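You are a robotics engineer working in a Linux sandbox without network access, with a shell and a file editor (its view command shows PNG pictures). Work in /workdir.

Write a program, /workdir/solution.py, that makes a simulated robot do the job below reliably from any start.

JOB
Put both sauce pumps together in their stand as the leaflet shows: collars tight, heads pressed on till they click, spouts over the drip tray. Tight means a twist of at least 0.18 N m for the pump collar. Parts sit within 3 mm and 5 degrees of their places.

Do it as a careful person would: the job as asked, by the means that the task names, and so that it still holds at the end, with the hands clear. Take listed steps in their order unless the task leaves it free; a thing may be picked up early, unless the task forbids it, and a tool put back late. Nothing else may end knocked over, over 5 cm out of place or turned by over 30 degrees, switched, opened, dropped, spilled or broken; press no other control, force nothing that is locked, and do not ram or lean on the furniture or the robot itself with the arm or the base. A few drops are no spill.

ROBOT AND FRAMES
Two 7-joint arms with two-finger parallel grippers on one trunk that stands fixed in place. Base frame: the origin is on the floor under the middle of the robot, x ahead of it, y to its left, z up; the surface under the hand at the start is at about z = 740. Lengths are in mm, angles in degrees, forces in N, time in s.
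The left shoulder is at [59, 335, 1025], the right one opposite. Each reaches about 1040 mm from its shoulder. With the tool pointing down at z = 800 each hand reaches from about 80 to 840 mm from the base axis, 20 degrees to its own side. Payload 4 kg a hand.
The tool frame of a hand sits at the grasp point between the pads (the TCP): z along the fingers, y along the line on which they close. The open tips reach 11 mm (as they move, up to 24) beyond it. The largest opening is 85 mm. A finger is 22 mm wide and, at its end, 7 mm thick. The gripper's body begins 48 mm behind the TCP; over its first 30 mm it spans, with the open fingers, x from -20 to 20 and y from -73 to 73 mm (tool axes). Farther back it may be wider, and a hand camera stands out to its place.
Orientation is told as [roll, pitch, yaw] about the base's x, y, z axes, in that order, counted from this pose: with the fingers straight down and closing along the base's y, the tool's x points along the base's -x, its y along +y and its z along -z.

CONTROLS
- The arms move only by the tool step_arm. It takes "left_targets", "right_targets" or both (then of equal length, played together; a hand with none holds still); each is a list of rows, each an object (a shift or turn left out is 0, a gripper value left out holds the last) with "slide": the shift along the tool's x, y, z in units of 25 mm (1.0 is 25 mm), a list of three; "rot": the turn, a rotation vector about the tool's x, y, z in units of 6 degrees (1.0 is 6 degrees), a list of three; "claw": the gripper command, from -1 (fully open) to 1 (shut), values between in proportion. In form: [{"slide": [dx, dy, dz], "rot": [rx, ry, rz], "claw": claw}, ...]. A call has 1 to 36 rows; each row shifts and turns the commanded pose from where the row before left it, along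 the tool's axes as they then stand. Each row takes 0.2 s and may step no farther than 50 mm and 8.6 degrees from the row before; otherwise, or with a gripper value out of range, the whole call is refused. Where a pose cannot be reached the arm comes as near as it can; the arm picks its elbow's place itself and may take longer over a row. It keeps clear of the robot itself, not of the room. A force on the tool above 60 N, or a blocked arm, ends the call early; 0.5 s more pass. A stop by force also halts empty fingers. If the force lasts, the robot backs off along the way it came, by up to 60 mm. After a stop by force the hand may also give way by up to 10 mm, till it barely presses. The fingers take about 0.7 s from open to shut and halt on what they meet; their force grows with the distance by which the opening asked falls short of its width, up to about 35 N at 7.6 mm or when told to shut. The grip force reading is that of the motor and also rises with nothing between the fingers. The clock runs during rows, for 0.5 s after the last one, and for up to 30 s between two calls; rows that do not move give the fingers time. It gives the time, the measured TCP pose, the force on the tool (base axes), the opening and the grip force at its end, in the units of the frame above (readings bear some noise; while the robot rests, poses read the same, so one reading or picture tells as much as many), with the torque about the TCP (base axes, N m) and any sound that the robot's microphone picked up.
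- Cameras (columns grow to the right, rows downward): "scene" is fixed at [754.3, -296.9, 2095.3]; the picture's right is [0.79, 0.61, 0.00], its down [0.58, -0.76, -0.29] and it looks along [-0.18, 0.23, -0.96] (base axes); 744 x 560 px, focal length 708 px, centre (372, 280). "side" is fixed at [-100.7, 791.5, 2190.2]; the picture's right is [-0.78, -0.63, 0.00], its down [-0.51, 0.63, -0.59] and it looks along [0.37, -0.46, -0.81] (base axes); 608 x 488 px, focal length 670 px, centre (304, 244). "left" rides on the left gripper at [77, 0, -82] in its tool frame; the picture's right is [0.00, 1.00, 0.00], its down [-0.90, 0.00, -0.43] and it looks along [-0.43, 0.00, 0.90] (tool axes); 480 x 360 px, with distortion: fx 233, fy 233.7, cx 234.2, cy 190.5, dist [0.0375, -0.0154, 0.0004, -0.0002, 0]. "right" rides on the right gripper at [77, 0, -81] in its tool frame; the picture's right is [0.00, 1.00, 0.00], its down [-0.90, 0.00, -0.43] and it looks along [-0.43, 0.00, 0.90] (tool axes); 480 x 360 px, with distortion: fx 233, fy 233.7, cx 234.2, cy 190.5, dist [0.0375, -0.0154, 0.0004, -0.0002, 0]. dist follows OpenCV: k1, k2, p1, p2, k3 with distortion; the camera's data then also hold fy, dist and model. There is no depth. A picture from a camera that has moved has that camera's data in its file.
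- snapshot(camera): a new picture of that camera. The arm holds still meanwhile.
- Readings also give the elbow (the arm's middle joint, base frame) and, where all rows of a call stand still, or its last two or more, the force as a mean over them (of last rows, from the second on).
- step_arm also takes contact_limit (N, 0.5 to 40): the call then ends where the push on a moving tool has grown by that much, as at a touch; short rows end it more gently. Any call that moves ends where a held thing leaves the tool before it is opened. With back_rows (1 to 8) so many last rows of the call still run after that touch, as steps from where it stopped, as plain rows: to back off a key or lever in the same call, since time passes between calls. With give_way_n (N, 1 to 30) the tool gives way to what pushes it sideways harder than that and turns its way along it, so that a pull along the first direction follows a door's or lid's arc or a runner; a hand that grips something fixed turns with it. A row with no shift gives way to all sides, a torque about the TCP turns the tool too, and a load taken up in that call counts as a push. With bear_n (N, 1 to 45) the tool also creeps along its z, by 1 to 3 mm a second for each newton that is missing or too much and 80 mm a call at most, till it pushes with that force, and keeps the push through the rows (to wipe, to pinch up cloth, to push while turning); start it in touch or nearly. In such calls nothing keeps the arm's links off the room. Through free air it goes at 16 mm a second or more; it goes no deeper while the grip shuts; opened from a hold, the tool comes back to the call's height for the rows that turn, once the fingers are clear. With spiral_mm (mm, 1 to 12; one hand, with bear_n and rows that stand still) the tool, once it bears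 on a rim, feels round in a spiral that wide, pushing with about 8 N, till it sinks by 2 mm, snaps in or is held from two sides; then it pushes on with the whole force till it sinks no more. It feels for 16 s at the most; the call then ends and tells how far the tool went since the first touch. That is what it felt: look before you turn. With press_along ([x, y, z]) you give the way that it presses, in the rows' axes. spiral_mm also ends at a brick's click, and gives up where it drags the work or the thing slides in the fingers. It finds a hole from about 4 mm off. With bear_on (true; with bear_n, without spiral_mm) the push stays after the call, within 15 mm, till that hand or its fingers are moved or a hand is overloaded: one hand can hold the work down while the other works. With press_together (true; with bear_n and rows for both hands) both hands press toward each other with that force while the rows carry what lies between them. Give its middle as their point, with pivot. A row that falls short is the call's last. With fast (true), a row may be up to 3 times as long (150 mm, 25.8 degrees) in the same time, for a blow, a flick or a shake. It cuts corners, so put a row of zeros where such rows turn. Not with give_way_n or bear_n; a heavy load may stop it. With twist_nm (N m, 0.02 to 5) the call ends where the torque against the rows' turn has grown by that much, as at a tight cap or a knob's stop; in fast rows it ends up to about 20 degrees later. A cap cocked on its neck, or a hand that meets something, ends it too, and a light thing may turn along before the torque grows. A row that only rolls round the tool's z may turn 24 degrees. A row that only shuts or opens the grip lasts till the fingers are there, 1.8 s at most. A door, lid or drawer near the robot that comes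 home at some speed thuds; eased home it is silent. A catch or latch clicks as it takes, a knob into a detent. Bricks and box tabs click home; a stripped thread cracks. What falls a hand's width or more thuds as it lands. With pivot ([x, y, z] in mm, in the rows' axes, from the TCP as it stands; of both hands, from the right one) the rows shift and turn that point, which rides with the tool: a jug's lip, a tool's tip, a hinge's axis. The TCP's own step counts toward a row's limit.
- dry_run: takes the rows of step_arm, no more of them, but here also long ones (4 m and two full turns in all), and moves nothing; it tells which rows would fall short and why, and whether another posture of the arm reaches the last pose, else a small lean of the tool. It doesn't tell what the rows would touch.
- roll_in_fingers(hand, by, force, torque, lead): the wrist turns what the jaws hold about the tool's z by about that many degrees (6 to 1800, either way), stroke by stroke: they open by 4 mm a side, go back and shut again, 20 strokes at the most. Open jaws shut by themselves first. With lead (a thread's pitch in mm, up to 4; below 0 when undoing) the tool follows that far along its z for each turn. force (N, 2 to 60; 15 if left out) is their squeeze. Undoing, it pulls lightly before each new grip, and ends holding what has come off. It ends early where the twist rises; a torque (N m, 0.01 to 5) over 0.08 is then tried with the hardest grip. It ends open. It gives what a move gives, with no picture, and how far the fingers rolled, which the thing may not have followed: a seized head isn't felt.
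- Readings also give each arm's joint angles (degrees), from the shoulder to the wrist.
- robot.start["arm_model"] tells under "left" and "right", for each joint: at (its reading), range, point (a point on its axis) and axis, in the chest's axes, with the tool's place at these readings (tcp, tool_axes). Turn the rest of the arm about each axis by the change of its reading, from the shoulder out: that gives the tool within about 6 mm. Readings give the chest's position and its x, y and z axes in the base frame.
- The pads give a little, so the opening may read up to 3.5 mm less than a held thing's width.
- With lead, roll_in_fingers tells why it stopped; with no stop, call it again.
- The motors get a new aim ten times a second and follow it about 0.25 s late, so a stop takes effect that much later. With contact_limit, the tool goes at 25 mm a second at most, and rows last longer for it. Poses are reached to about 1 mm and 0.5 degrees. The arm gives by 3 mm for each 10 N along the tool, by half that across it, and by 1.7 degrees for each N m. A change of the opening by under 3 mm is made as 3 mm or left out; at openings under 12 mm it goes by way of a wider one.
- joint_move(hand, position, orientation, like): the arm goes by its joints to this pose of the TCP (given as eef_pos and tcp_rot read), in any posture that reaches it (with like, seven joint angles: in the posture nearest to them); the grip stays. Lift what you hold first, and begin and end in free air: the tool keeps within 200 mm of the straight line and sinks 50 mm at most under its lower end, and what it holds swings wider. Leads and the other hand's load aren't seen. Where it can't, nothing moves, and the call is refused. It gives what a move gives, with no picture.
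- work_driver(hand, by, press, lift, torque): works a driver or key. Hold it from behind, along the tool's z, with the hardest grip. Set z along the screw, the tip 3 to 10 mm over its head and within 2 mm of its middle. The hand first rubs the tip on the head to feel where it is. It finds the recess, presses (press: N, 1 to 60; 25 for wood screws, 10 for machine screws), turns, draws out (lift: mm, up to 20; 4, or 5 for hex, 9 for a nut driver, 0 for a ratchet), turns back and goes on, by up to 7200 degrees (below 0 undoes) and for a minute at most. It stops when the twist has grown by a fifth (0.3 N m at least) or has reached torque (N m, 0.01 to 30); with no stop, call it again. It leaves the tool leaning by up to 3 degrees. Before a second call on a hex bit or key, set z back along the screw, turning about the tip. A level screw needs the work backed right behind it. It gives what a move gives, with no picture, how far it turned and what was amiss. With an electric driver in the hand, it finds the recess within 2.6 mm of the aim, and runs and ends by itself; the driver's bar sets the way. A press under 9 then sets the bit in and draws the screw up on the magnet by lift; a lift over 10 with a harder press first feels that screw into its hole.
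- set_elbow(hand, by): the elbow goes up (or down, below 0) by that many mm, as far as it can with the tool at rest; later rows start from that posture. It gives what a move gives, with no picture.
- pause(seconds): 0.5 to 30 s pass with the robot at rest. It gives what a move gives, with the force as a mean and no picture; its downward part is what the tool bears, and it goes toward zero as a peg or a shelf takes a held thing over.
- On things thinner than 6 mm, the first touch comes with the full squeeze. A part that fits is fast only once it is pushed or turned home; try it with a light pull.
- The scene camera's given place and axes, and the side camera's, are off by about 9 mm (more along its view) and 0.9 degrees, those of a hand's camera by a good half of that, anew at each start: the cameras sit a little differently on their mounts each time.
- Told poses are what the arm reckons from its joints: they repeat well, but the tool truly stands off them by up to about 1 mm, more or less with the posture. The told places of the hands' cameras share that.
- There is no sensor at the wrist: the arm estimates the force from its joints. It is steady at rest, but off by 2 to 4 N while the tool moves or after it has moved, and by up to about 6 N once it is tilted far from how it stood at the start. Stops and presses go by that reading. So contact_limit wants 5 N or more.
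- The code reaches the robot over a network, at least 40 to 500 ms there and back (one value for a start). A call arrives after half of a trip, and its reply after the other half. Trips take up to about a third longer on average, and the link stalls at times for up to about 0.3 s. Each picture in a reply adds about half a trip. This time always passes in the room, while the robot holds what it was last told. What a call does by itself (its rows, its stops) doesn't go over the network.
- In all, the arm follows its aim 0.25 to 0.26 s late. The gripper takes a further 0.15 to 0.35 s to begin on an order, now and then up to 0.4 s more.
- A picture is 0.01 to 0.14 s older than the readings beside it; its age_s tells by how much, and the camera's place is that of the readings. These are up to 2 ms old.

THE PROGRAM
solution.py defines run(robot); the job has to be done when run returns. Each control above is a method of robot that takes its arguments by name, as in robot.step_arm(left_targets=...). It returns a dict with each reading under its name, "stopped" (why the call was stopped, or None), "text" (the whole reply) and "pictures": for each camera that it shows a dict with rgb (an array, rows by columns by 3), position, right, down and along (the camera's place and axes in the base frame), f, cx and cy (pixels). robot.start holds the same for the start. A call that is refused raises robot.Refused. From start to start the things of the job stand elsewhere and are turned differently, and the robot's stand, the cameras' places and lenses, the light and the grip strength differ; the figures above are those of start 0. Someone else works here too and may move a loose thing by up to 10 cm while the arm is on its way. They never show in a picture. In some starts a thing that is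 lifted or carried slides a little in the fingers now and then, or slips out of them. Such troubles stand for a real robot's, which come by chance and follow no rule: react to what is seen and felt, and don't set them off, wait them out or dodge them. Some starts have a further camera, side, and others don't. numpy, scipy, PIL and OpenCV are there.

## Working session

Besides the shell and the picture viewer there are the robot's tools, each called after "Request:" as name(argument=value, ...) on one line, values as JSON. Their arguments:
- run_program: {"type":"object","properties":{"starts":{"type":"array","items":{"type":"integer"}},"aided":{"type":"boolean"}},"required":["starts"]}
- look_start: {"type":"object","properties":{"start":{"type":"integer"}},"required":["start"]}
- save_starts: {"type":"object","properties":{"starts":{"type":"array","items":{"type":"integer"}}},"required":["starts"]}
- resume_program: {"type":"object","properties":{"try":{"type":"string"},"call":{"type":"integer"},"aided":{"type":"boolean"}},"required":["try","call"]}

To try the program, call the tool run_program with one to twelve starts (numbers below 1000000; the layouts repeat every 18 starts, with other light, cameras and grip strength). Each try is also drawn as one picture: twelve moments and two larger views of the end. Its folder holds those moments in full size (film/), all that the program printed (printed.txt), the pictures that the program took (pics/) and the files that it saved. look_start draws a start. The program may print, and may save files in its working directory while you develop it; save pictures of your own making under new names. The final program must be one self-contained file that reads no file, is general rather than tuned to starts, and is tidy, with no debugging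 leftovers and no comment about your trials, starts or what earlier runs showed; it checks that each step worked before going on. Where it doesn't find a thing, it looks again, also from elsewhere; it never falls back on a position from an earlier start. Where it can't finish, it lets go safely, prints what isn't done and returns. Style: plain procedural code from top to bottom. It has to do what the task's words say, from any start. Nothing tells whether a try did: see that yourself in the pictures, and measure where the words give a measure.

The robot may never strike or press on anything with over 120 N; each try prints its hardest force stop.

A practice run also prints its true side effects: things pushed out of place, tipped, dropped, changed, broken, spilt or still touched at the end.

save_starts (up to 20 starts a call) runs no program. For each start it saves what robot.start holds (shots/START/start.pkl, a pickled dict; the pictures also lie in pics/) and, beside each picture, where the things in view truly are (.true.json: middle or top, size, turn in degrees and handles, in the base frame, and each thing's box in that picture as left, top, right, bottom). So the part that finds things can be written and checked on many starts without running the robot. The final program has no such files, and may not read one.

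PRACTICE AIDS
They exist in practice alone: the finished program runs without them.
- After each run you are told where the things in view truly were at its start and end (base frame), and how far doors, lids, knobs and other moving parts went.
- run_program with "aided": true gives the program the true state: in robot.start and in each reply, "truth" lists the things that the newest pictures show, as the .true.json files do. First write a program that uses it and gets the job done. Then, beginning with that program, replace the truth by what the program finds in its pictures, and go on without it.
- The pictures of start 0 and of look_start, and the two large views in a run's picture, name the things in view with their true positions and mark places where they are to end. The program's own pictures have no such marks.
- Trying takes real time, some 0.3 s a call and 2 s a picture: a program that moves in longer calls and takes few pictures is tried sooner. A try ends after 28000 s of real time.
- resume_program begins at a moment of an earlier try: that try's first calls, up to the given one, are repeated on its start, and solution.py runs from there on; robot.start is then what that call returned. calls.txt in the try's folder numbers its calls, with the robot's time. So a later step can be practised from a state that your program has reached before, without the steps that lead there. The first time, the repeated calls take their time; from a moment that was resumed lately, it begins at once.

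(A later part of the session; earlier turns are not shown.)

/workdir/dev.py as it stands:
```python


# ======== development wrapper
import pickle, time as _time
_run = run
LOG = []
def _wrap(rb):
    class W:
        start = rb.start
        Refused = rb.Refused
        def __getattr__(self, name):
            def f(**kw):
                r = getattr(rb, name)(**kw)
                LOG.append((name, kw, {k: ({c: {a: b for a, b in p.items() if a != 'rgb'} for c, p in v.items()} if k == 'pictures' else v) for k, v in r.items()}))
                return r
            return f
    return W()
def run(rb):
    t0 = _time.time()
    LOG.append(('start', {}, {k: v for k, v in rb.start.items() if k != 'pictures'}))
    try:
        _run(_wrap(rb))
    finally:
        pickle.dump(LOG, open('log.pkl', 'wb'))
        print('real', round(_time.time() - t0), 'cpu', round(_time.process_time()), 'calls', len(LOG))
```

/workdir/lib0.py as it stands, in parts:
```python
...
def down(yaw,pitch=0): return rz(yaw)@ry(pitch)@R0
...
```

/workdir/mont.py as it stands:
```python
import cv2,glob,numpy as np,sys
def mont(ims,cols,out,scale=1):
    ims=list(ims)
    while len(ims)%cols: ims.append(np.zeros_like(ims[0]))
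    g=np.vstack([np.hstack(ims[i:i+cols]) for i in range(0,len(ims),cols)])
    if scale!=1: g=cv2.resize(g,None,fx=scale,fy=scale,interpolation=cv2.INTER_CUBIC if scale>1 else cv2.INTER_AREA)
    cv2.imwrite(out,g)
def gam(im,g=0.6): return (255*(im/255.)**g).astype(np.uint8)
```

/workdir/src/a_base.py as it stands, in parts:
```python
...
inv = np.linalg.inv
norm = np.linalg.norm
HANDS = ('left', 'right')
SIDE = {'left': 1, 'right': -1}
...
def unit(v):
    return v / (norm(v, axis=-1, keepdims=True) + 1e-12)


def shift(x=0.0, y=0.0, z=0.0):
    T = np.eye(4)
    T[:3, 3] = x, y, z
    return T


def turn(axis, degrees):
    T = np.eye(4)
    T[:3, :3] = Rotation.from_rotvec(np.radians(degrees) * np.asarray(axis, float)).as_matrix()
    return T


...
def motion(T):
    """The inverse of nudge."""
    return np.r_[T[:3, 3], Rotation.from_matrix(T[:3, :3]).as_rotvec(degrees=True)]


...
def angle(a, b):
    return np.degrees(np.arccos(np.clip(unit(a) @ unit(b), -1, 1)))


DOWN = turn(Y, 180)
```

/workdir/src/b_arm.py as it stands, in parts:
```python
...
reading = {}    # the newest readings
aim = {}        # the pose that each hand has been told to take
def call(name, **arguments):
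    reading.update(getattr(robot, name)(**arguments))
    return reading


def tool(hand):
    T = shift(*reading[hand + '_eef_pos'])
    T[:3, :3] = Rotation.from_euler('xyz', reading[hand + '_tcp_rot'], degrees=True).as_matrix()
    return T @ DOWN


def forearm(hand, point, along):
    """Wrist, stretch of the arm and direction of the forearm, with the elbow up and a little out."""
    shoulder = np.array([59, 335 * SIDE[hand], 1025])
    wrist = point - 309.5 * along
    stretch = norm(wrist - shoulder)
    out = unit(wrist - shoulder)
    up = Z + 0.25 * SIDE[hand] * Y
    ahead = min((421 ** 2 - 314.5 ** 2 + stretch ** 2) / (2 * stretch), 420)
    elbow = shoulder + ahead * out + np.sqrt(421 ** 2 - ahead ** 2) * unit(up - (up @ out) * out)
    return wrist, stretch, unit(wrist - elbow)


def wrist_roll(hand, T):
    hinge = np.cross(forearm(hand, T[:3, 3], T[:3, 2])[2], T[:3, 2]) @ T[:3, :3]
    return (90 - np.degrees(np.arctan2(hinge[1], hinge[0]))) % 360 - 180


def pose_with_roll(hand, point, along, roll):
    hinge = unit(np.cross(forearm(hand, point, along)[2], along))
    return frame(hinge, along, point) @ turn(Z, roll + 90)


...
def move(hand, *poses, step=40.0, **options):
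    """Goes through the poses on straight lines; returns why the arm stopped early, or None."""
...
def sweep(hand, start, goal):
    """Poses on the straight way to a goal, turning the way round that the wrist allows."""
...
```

```bash
cd /workdir; grep -v "^{" runs/011_start18/printed.txt | cut -c1-200; grep "^{" runs/011_start18/printed.txt | cut -c1-900; ls -la --time-style=full-iso runs/011_start18 runs/011_start19; ls runs/011_start18/pics; rm -f v/a.png; python -c "
from mont import *
fs=sorted(glob.glob('runs/011_start18/pics/*_left.png'))[1:]+sorted(glob.glob('runs/011_start18/pics/*_right.png'))[1:]
mont([cv2.imread(f) for f in fs],4,'v/a.png')
"
```

```text
right [ 373. -380. 1018.] err 1.4 0.3 roll 11 -7.5 bend 70 68.1 elb [  82. -435. 1433.] [81.0, -348.0, 1445.0] 
left [ 487.   20. 1001.] err 0.8 0.2 roll -57 -47.1 bend 62 58.6 elb [ 221.  251. 1404.] [192.0, 221.0, 1409.0] 
left [563.   5. 918.] err 0.5 0.2 roll -40 -34.2 bend 74 73.2 elb [ 333.  201. 1315.] [320.0, 179.9, 1318.8] 
left [618. -28. 918.] err 0.8 0.2 roll 53 50.5 bend 86 85.5 elb [ 369.  162. 1252.] [379.8, 176.0, 1250.1] 
left [618.  -1. 910.] err 4.7 35.8 roll -125 -89.1 bend 116 115.5 elb [ 387.   54. 1141.] [381.0, 75.2, 1120.1] 
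left [423. 160. 958.] err 0.8 0.1 roll -39 -80.2 bend 61 89.2 elb [ 210.  336. 1418.] [373.9, 471.1, 1268.1] 
left [585. 170. 933.] err 1.1 0.1 roll -56 -80.9 bend 36 76.4 elb [ 252.  325. 1399.] [382.0, 473.9, 1255.0] 
left [585. 360. 933.] err 0.8 0.3 roll -24 -59.9 bend 28 72.5 elb [ 214.  422. 1407.] [282.1, 623.0, 1231.1] 
left [423. 380. 958.] err 1.0 0.3 roll -11 -53.1 bend 60 90.7 elb [ 155.  431. 1424.] [236.0, 632.9, 1258.1] 
left [380. 314. 937.] err 0.8 0.2 roll 101 18.0 bend 52 98.4 elb [ 136.  443. 1425.] [287.0, 681.1, 1079.8] 
left [ 373.  380. 1018.] err 0.6 0.2 roll -11 -49.4 bend 70 93.1 elb [  82.  435. 1433.] [173.9, 622.1, 1305.9] 
right [ 487.  -20. 1001.] err 0.7 0.3 roll 57 59.0 bend 62 62.7 elb [ 221. -251. 1404.] [237.0, -264.8, 1401.0] 
right [563.   5. 918.] err 0.7 0.2 roll 41 46.7 bend 75 76.1 elb [ 334. -194. 1311.] [358.0, -220.9, 1301.1] 
right [618.  38. 918.] err 0.5 0.2 roll -52 -43.8 bend 87 90.2 elb [ 370. -154. 1244.] [404.0, -191.0, 1224.0] 
right [618.  11. 910.] err 8.8 68.1 roll 126 57.9 bend 116 114.5 elb [ 389.  -46. 1141.] [383.1, -79.9, 1128.1] 
right [ 423. -160.  958.] err 22.8 2.1 roll 39 79.1 bend 61 88.8 elb [ 210. -336. 1418.] [380.8, -441.0, 1273.0] stopped in row 10 (right hand): the arm was blocked (upper arm on something outside); t
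right [ 585. -170.  933.] err 115.0 17.1 roll 56 80.8 bend 36 84.1 elb [ 252. -325. 1399.] [384.0, -428.9, 1275.0] stopped in row 4 (right hand): the arm was blocked (upper arm on something outside); 
right [ 585. -360.  933.] err 241.6 15.5 roll 24 78.4 bend 28 83.3 elb [ 214. -422. 1407.] [379.0, -441.1, 1276.0] stopped in row 3 (right hand): the arm was blocked (upper arm on something outside); 
right [ 423. -380.  958.] err 262.2 9.6 roll 11 78.2 bend 60 82.8 elb [ 155. -431. 1424.] [382.0, -428.9, 1278.1] stopped in row 2 (right hand): the arm was blocked (upper arm on something outside); t
right [ 380. -314.  937.] err 217.6 77.1 roll -101 70.0 bend 52 82.1 elb [ 136. -443. 1425.] [382.0, -428.9, 1278.1] stopped in row 4 (right hand): the arm was blocked (upper arm on something outside)
right [ 373. -380. 1018.] err 276.1 16.6 roll 11 69.3 bend 70 82.1 elb [  82. -435. 1433.] [374.1, -440.9, 1283.1] stopped in row 2 (right hand): the arm was blocked (upper arm on something outside); 
real 29 cpu 1 calls 43
{'stopped': None, 'text': 'left hand would fall short: row 2, 3 (row 2: joint 4 at its end (1 is at the shoulder); short by 244.0 mm and 0.0 degrees; another posture of the arm reaches the last pose)', 'left hand would fall short': 'row 2, 3 (row 2: joint 4 at its end (1 is at the shoulder); short by 244.0 mm and 0.0 degrees; another posture of the arm reaches the last pose)', 'truth': [{'name': 'pump stand', 'centre': [618.0, 5.0, 762.0], 'size': [184.0, 166.0, 45.0], 'yaw': -14.0, 'tilt': 0, 'foot_top_z': [740.0, 785.0]}, {'name': 'strawberry jar', 'centre': [723.0, 271.0, 787.0], 'size': [54.0, 74.0, 78.0], 'yaw': -119.0, 'tilt': 11, 'foot_top_z': [740.0, 833.0]}, {'name': 'jar lid', 'centre': [650.0, 187.0, 762.0], 'size': [58.0, 78.0, 24.0], 'yaw': -94.0, 'tilt':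 0, 'foot_top_z': [750.0, 774.0]}, {'name': 'pump barrel', 'centre': [587.0, 297.0, 796.0], 'size': [30.0, 29.0, 93.0], 'y
{'stopped': None, 'text': 'every row is in reach', 'every row is in reach': '', 'truth': [{'name': 'pump stand', 'centre': [618.0, 5.0, 762.0], 'size': [184.0, 166.0, 45.0], 'yaw': -14.0, 'tilt': 0, 'foot_top_z': [740.0, 785.0]}, {'name': 'strawberry jar', 'centre': [723.0, 271.0, 787.0], 'size': [54.0, 74.0, 78.0], 'yaw': -119.0, 'tilt': 11, 'foot_top_z': [740.0, 833.0]}, {'name': 'jar lid', 'centre': [650.0, 187.0, 762.0], 'size': [58.0, 78.0, 24.0], 'yaw': -94.0, 'tilt': 0, 'foot_top_z': [750.0, 774.0]}, {'name': 'pump barrel', 'centre': [587.0, 297.0, 796.0], 'size': [30.0, 29.0, 93.0], 'yaw': 16.0, 'tilt': 0, 'foot_top_z': [750.0, 843.0]}, {'name': 'valve ball', 'centre': [582.0, 152.0, 757.0], 'size': [14.0, 14.0, 14.0], 'yaw': -77.0, 'tilt': 0, 'foot_top_z': [750.0, 764.0]}, {'name': 'pump plunger', 'centre': [530.0, 249.0, 801.0], 'size': [27.0, 27.0, 102.0], 'yaw': 32.0, 'tilt':
runs/011_start18:
total 1572
drwxr-xr-x  4 agent agent    4096 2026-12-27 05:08:09.836777593 +0000 .
drwxr-xr-x 13 agent agent    4096 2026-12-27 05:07:36.144775983 +0000 ..
-rw-r--r--  1 agent agent     786 1970-01-01 00:00:00.000000000 +0000 calls.txt
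drwxr-xr-x  2 agent agent    4096 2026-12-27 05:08:09.824777593 +0000 film
-rw-r--r--  1 agent agent 1392057 1970-01-01 00:00:00.000000000 +0000 film.png
-rw-r--r--  1 agent agent  176234 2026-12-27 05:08:05.354620085 +0000 log.pkl
drwxr-xr-x  2 agent agent    4096 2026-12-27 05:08:04.693211119 +0000 pics
-rw-r--r--  1 agent agent    8173 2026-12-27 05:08:05.354620085 +0000 printed.txt
-rw-r--r--  1 agent agent    7338 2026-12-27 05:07:36.152889121 +0000 solution.py

runs/011_start19:
total 1416
drwxr-xr-x  4 agent agent    4096 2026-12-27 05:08:11.196777658 +0000 .
drwxr-xr-x 13 agent agent    4096 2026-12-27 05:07:36.144775983 +0000 ..
-rw-r--r--  1 agent agent     786 1970-01-01 00:00:00.000000000 +0000 calls.txt
drwxr-xr-x  2 agent agent    4096 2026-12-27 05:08:11.180777658 +0000 film
-rw-r--r--  1 agent agent 1232954 1970-01-01 00:00:00.000000000 +0000 film.png
-rw-r--r--  1 agent agent  172858 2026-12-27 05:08:06.505798930 +0000 log.pkl
drwxr-xr-x  2 agent agent    4096 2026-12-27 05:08:05.570307806 +0000 pics
-rw-r--r--  1 agent agent    7397 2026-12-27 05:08:06.505798930 +0000 printed.txt
-rw-r--r--  1 agent agent    7338 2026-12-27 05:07:36.049520517 +0000 solution.py
000_left.json
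000_left.png
000_right.json
000_right.png
000_scene.json
000_scene.png
000_side.json
000_side.png
005_left.json
005_left.png
007_left.json
007_left.png
010_left.json
010_left.png
013_left.json
013_left.png
015_left.json
015_left.png
018_left.json
018_left.png
020_left.json
020_left.png
022_left.json
022_left.png
025_left.json
025_left.png
029_right.json
029_right.png
031_right.json
031_right.png
034_right.json
034_right.png
037_right.json
037_right.png
039_right.json
039_right.png
042_right.json
042_right.png
044_right.json
044_right.png
046_right.json
046_right.png
049_right.json
049_right.png
051_scene.json
051_scene.png
```

View /workdir/v/a.png

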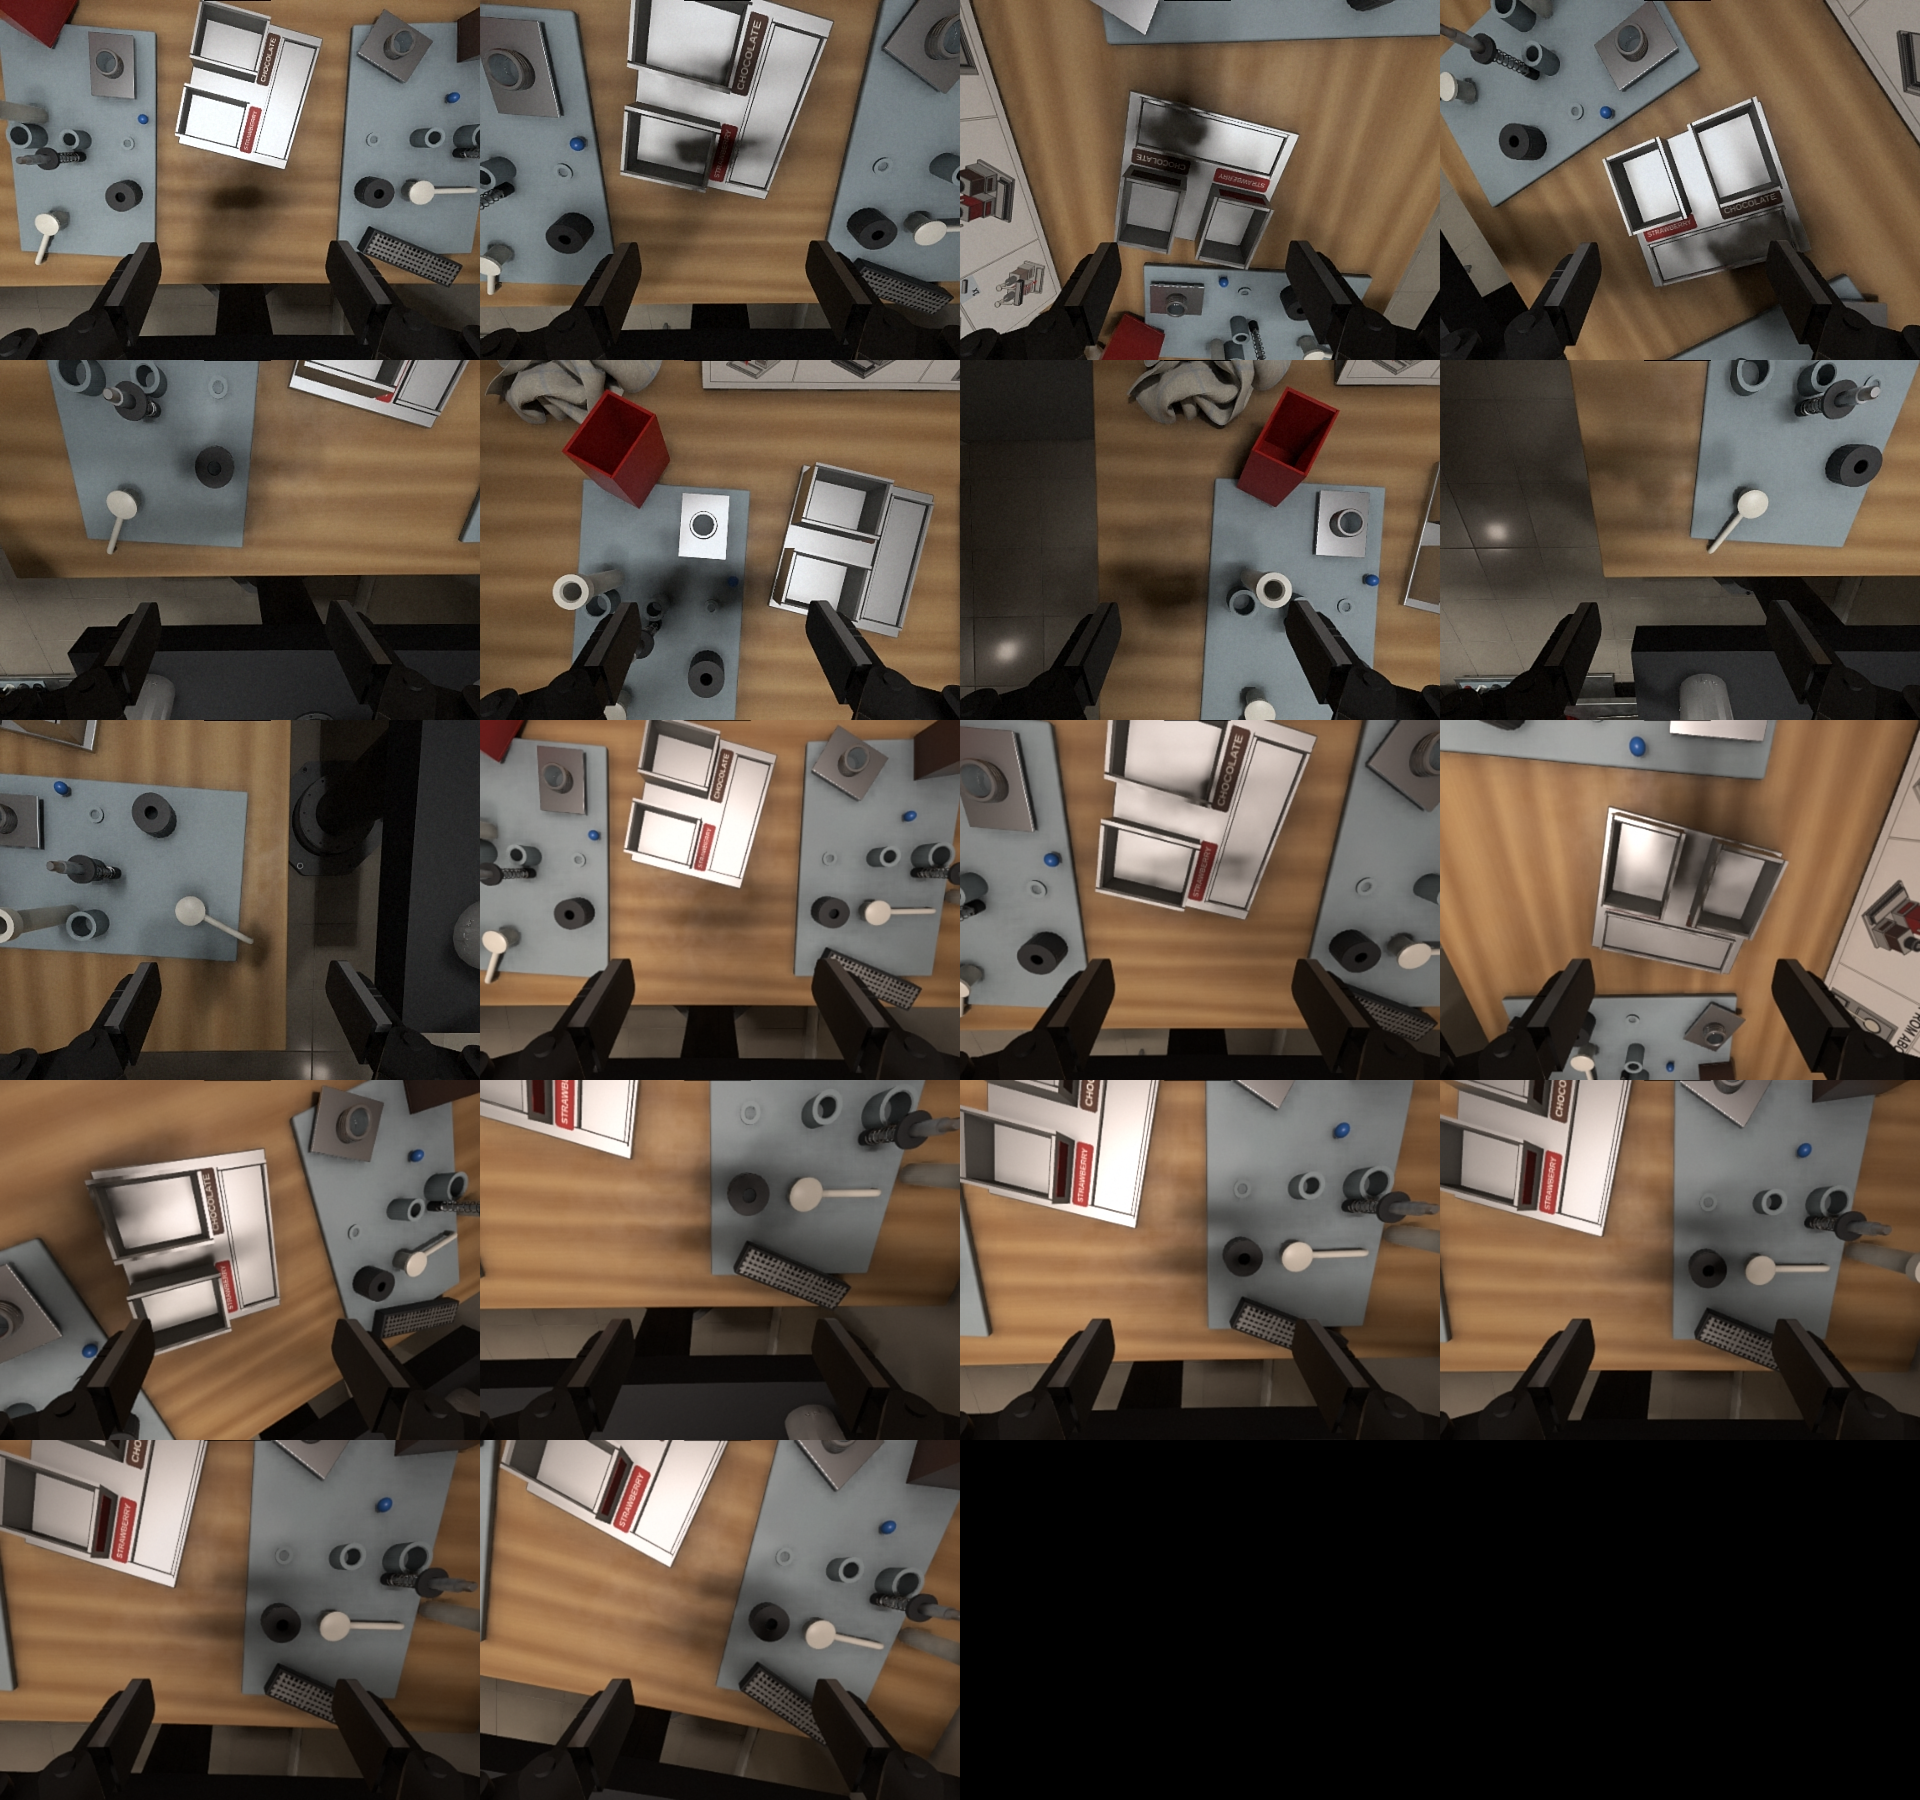

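```bash
cd /workdir
grep -v "^{" runs/011_start19/printed.txt | cut -c1-200; rm -f v/a.png; python -c "
from mont import *
mont([gam(cv2.imread(f)) for f in ['runs/011_start18/pics/051_scene.png', sorted(glob.glob('runs/011_start18/film/*'))[-1]]][:1],1,'v/a.png',1.6)
"; ls runs/011_start18/film; cat runs/011_start18/pics/051_scene.json
```

```text
right [ 373. -380. 1018.] err 1.3 0.1 roll 11 -12.2 bend 70 67.9 elb [  82. -435. 1433.] [86.1, -327.0, 1444.8] 
left [ 487.   20. 1001.] err 0.6 0.3 roll -57 -46.5 bend 62 58.4 elb [ 221.  251. 1404.] [188.9, 220.9, 1409.9] 
left [505.  -4. 918.] err 0.6 0.3 roll -45 -38.4 bend 68 67.4 elb [ 300.  204. 1344.] [282.9, 179.8, 1349.2] 
left [482. -37. 918.] err 0.4 0.1 roll 41 36.7 bend 68 69.1 elb [ 290.  184. 1343.] [310.8, 204.1, 1337.9] 
left [482. -10. 910.] err 0.6 0.2 roll -145 -129.5 bend 100 96.0 elb [ 303.   82. 1257.] [245.9, 28.9, 1252.1] 
left [423. 160. 958.] err 0.4 0.2 roll -39 -24.5 bend 61 59.6 elb [ 210.  336. 1418.] [177.0, 279.0, 1426.1] 
left [585. 170. 933.] err 0.4 0.2 roll -56 -29.6 bend 36 29.6 elb [ 252.  325. 1399.] [220.1, 253.2, 1406.0] 
left [585. 360. 933.] err 0.5 0.2 roll -24 4.4 bend 28 24.9 elb [ 214.  422. 1407.] [213.0, 358.0, 1416.0] 
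left [423. 380. 958.] err 0.2 0.3 roll -11 6.6 bend 60 58.0 elb [ 155.  431. 1424.] [156.0, 353.0, 1434.1] 
left [380. 314. 937.] err 0.3 0.4 roll 101 113.4 bend 52 54.5 elb [ 136.  443. 1425.] [141.9, 393.2, 1433.0] 
left [ 373.  380. 1018.] err 0.6 0.3 roll -11 7.9 bend 70 68.1 elb [  82.  435. 1433.] [83.9, 343.9, 1445.1] 
right [ 487.  -20. 1001.] err 1.2 0.2 roll 57 38.3 bend 62 57.7 elb [ 221. -251. 1404.] [165.0, -190.0, 1408.0] 
right [505.  -4. 918.] err 0.9 0.1 roll 45 28.9 bend 68 67.0 elb [ 299. -210. 1347.] [256.0, -150.0, 1350.8] 
right [482.  29. 918.] err 0.5 0.4 roll -41 -45.8 bend 68 67.3 elb [ 289. -189. 1346.] [281.0, -176.8, 1349.0] 
right [482.   2. 910.] err 0.9 0.3 roll 145 122.0 bend 99 95.0 elb [ 303.  -88. 1263.] [218.0, -4.9, 1240.2] 
right [ 423. -160.  958.] err 0.8 0.1 roll 39 17.5 bend 61 60.0 elb [ 210. -336. 1418.] [164.0, -249.0, 1424.2] 
right [ 585. -170.  933.] err 0.6 0.2 roll 56 17.0 bend 36 28.7 elb [ 252. -325. 1399.] [210.0, -223.0, 1403.1] 
right [ 585. -360.  933.] err 0.5 0.1 roll 24 -16.9 bend 28 25.5 elb [ 214. -422. 1407.] [216.0, -327.1, 1416.1] 
right [ 423. -380.  958.] err 0.6 0.2 roll 11 -12.5 bend 60 58.2 elb [ 155. -431. 1424.] [160.1, -328.1, 1432.9] 
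right [ 380. -314.  937.] err 0.3 0.2 roll -101 -119.3 bend 52 56.6 elb [ 136. -443. 1425.] [150.0, -365.0, 1433.9] 
right [ 373. -380. 1018.] err 1.0 0.2 roll 11 -9.8 bend 70 68.1 elb [  82. -435. 1433.] [83.8, -336.9, 1444.9] 
real 30 cpu 1 calls 43
00_0s.png
01_6s.png
02_13s.png
03_29s.png
04_34s.png
05_43s.png
06_50s.png
07_56s.png
08_64s.png
09_74s.png
10_75s.png
11_75s.png
{"position": [405.1, -144.9, 1783.7], "right": [0.8323, -0.5543, 0.0], "down": [-0.5417, -0.8133, -0.2122], "along": [0.1176, 0.1766, -0.9772], "f": 575.4, "cx": 372.0, "cy": 280.0, "age_s": 0.1}
```

View /workdir/runs/011_start18/film.png

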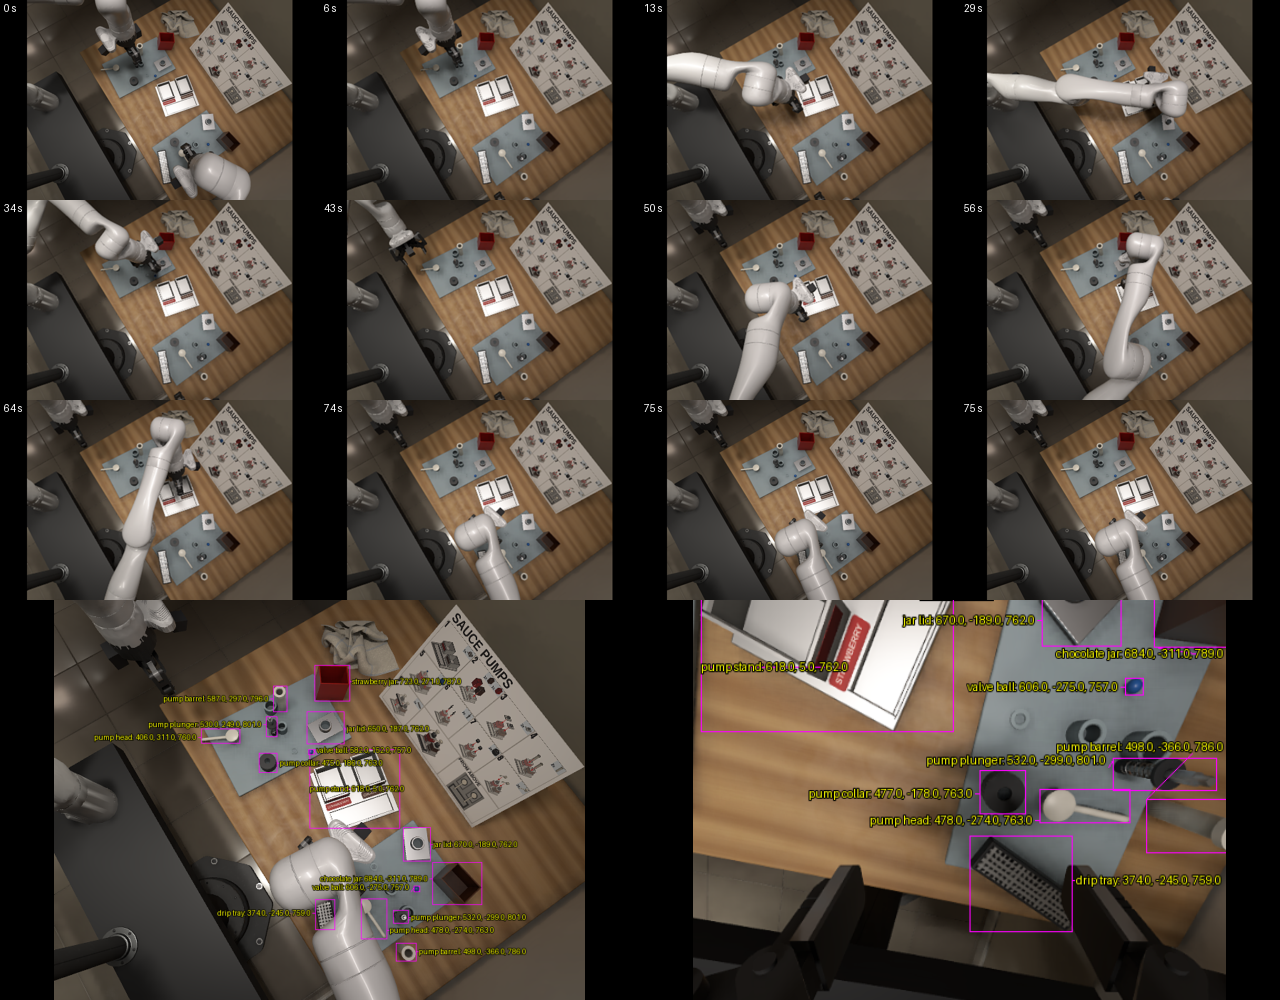

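```bash
cd /workdir && python - <<'E'
s=open('src/b_arm.py').read()
s=s.replace("    up = Z + 0.25 * SIDE[hand] * Y\n","").replace("unit(up - (up @ out) * out)","unit(Z - out[2] * out)").replace("with the elbow up and a little out","with the elbow up")
s+='''
def keep_elbow_up(hand):
    T = tool(hand)
    wrist, _, direction = forearm(hand, T[:3, 3], T[:3, 2])
    off = np.array(reading[hand + '_elbow']) - (wrist - 314.5 * direction)
    if norm(off) > 70 or off[1] * SIDE[hand] > 40:
        call('set_elbow', hand=hand, by=max(-off[2], 0) + 10)
        aim[hand] = tool(hand)

'''
open('src/b_arm.py','w').write(s)
E
cat > rec.py <<'E'
def camera_over(x, y, z, yaw, lean):
    """Tool pose with the camera at a point; lean 25.5 makes it look straight down."""
    return shift(x, y, z) @ turn(Z, yaw) @ turn(Y, lean) @ DOWN @ shift(-77, 0, 82)


def go(hand, T):
    s = move(hand, *sweep(hand, aim[hand], T))
    e = motion(inv(T) @ tool(hand))
    w, st, f = forearm(hand, T[:3, 3], T[:3, 2])
    q = reading[hand + '_joint angles']
    e0 = np.array(reading[hand + '_elbow'])
    keep_elbow_up(hand)
    e1 = np.array(reading[hand + '_elbow'])
    print(hand, T[:3, 3].round(), 'err', norm(e[:3]).round(1), norm(e[3:]).round(1), 'roll', round(wrist_roll(hand, T)), q[6] * SIDE[hand], 'bend', round(angle(f, T[:3, 2])), q[5], 'elb', (e0 - w + 314.5 * f).round(), (e1 - w + 314.5 * f).round() if norm(e1 - e0) > 0 else '', s or '', file=open('moves.txt', 'a'))
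    if s: print(hand, s)


def run(rb):
    global robot
    robot = rb
    reading.update(rb.start)
    for h in HANDS:
        aim[h] = tool(h)
        keep_elbow_up(h)
    st = np.array([t for t in rb.start['truth'] if 'stand' in t['name']][0]['centre'])
    park = lambda h: camera_over(430, 330 * SIDE[h], 1100, 180, 0)
    go('right', park('right'))
    for h in HANDS:
        s = SIDE[h]
        go(h, camera_over(540, 10 * s, 1100, 180, 20)); rb.snapshot(camera=h)
        for roll, z in ((-110 * s, 930), (0, 900), (110 * s, 930)):
            go(h, pose_with_roll(h, np.r_[st[:2], z], -Z, roll) @ shift(-20)); rb.snapshot(camera=h)
        for x, y, yaw, lean in ((600, 170, 180, 25), (600, 320, 180, 25), (580, 300, -90 * s, 22), (420, 300, -90 * s, 22), (340, 250, 180, 10), (430, 160, 180, 18)):
            go(h, camera_over(x, y * s, 1040, yaw, lean)); rb.snapshot(camera=h)
        go(h, park(h))
    rb.snapshot(camera='scene')
    if int(st[0]) % 3 == 0:
        T = pose_with_roll('right', np.array([480, -420, 930.]), np.array([0, -.8, -.6]), 0)
        call('step_arm', right_targets=[{'claw': 1}])
        go('right', T)
        print(move('right', shift(0, -200) @ T, contact_limit=5)[:60], 'tip', (tool('right') @ shift(0, 0, 24))[:3, 3].round(), tool('right')[:3, :2].T.round(1))
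        move('right', T)
E
cat src/a_base.py src/b_arm.py rec.py dev.py > solution.py
```

```text
(no output)
```

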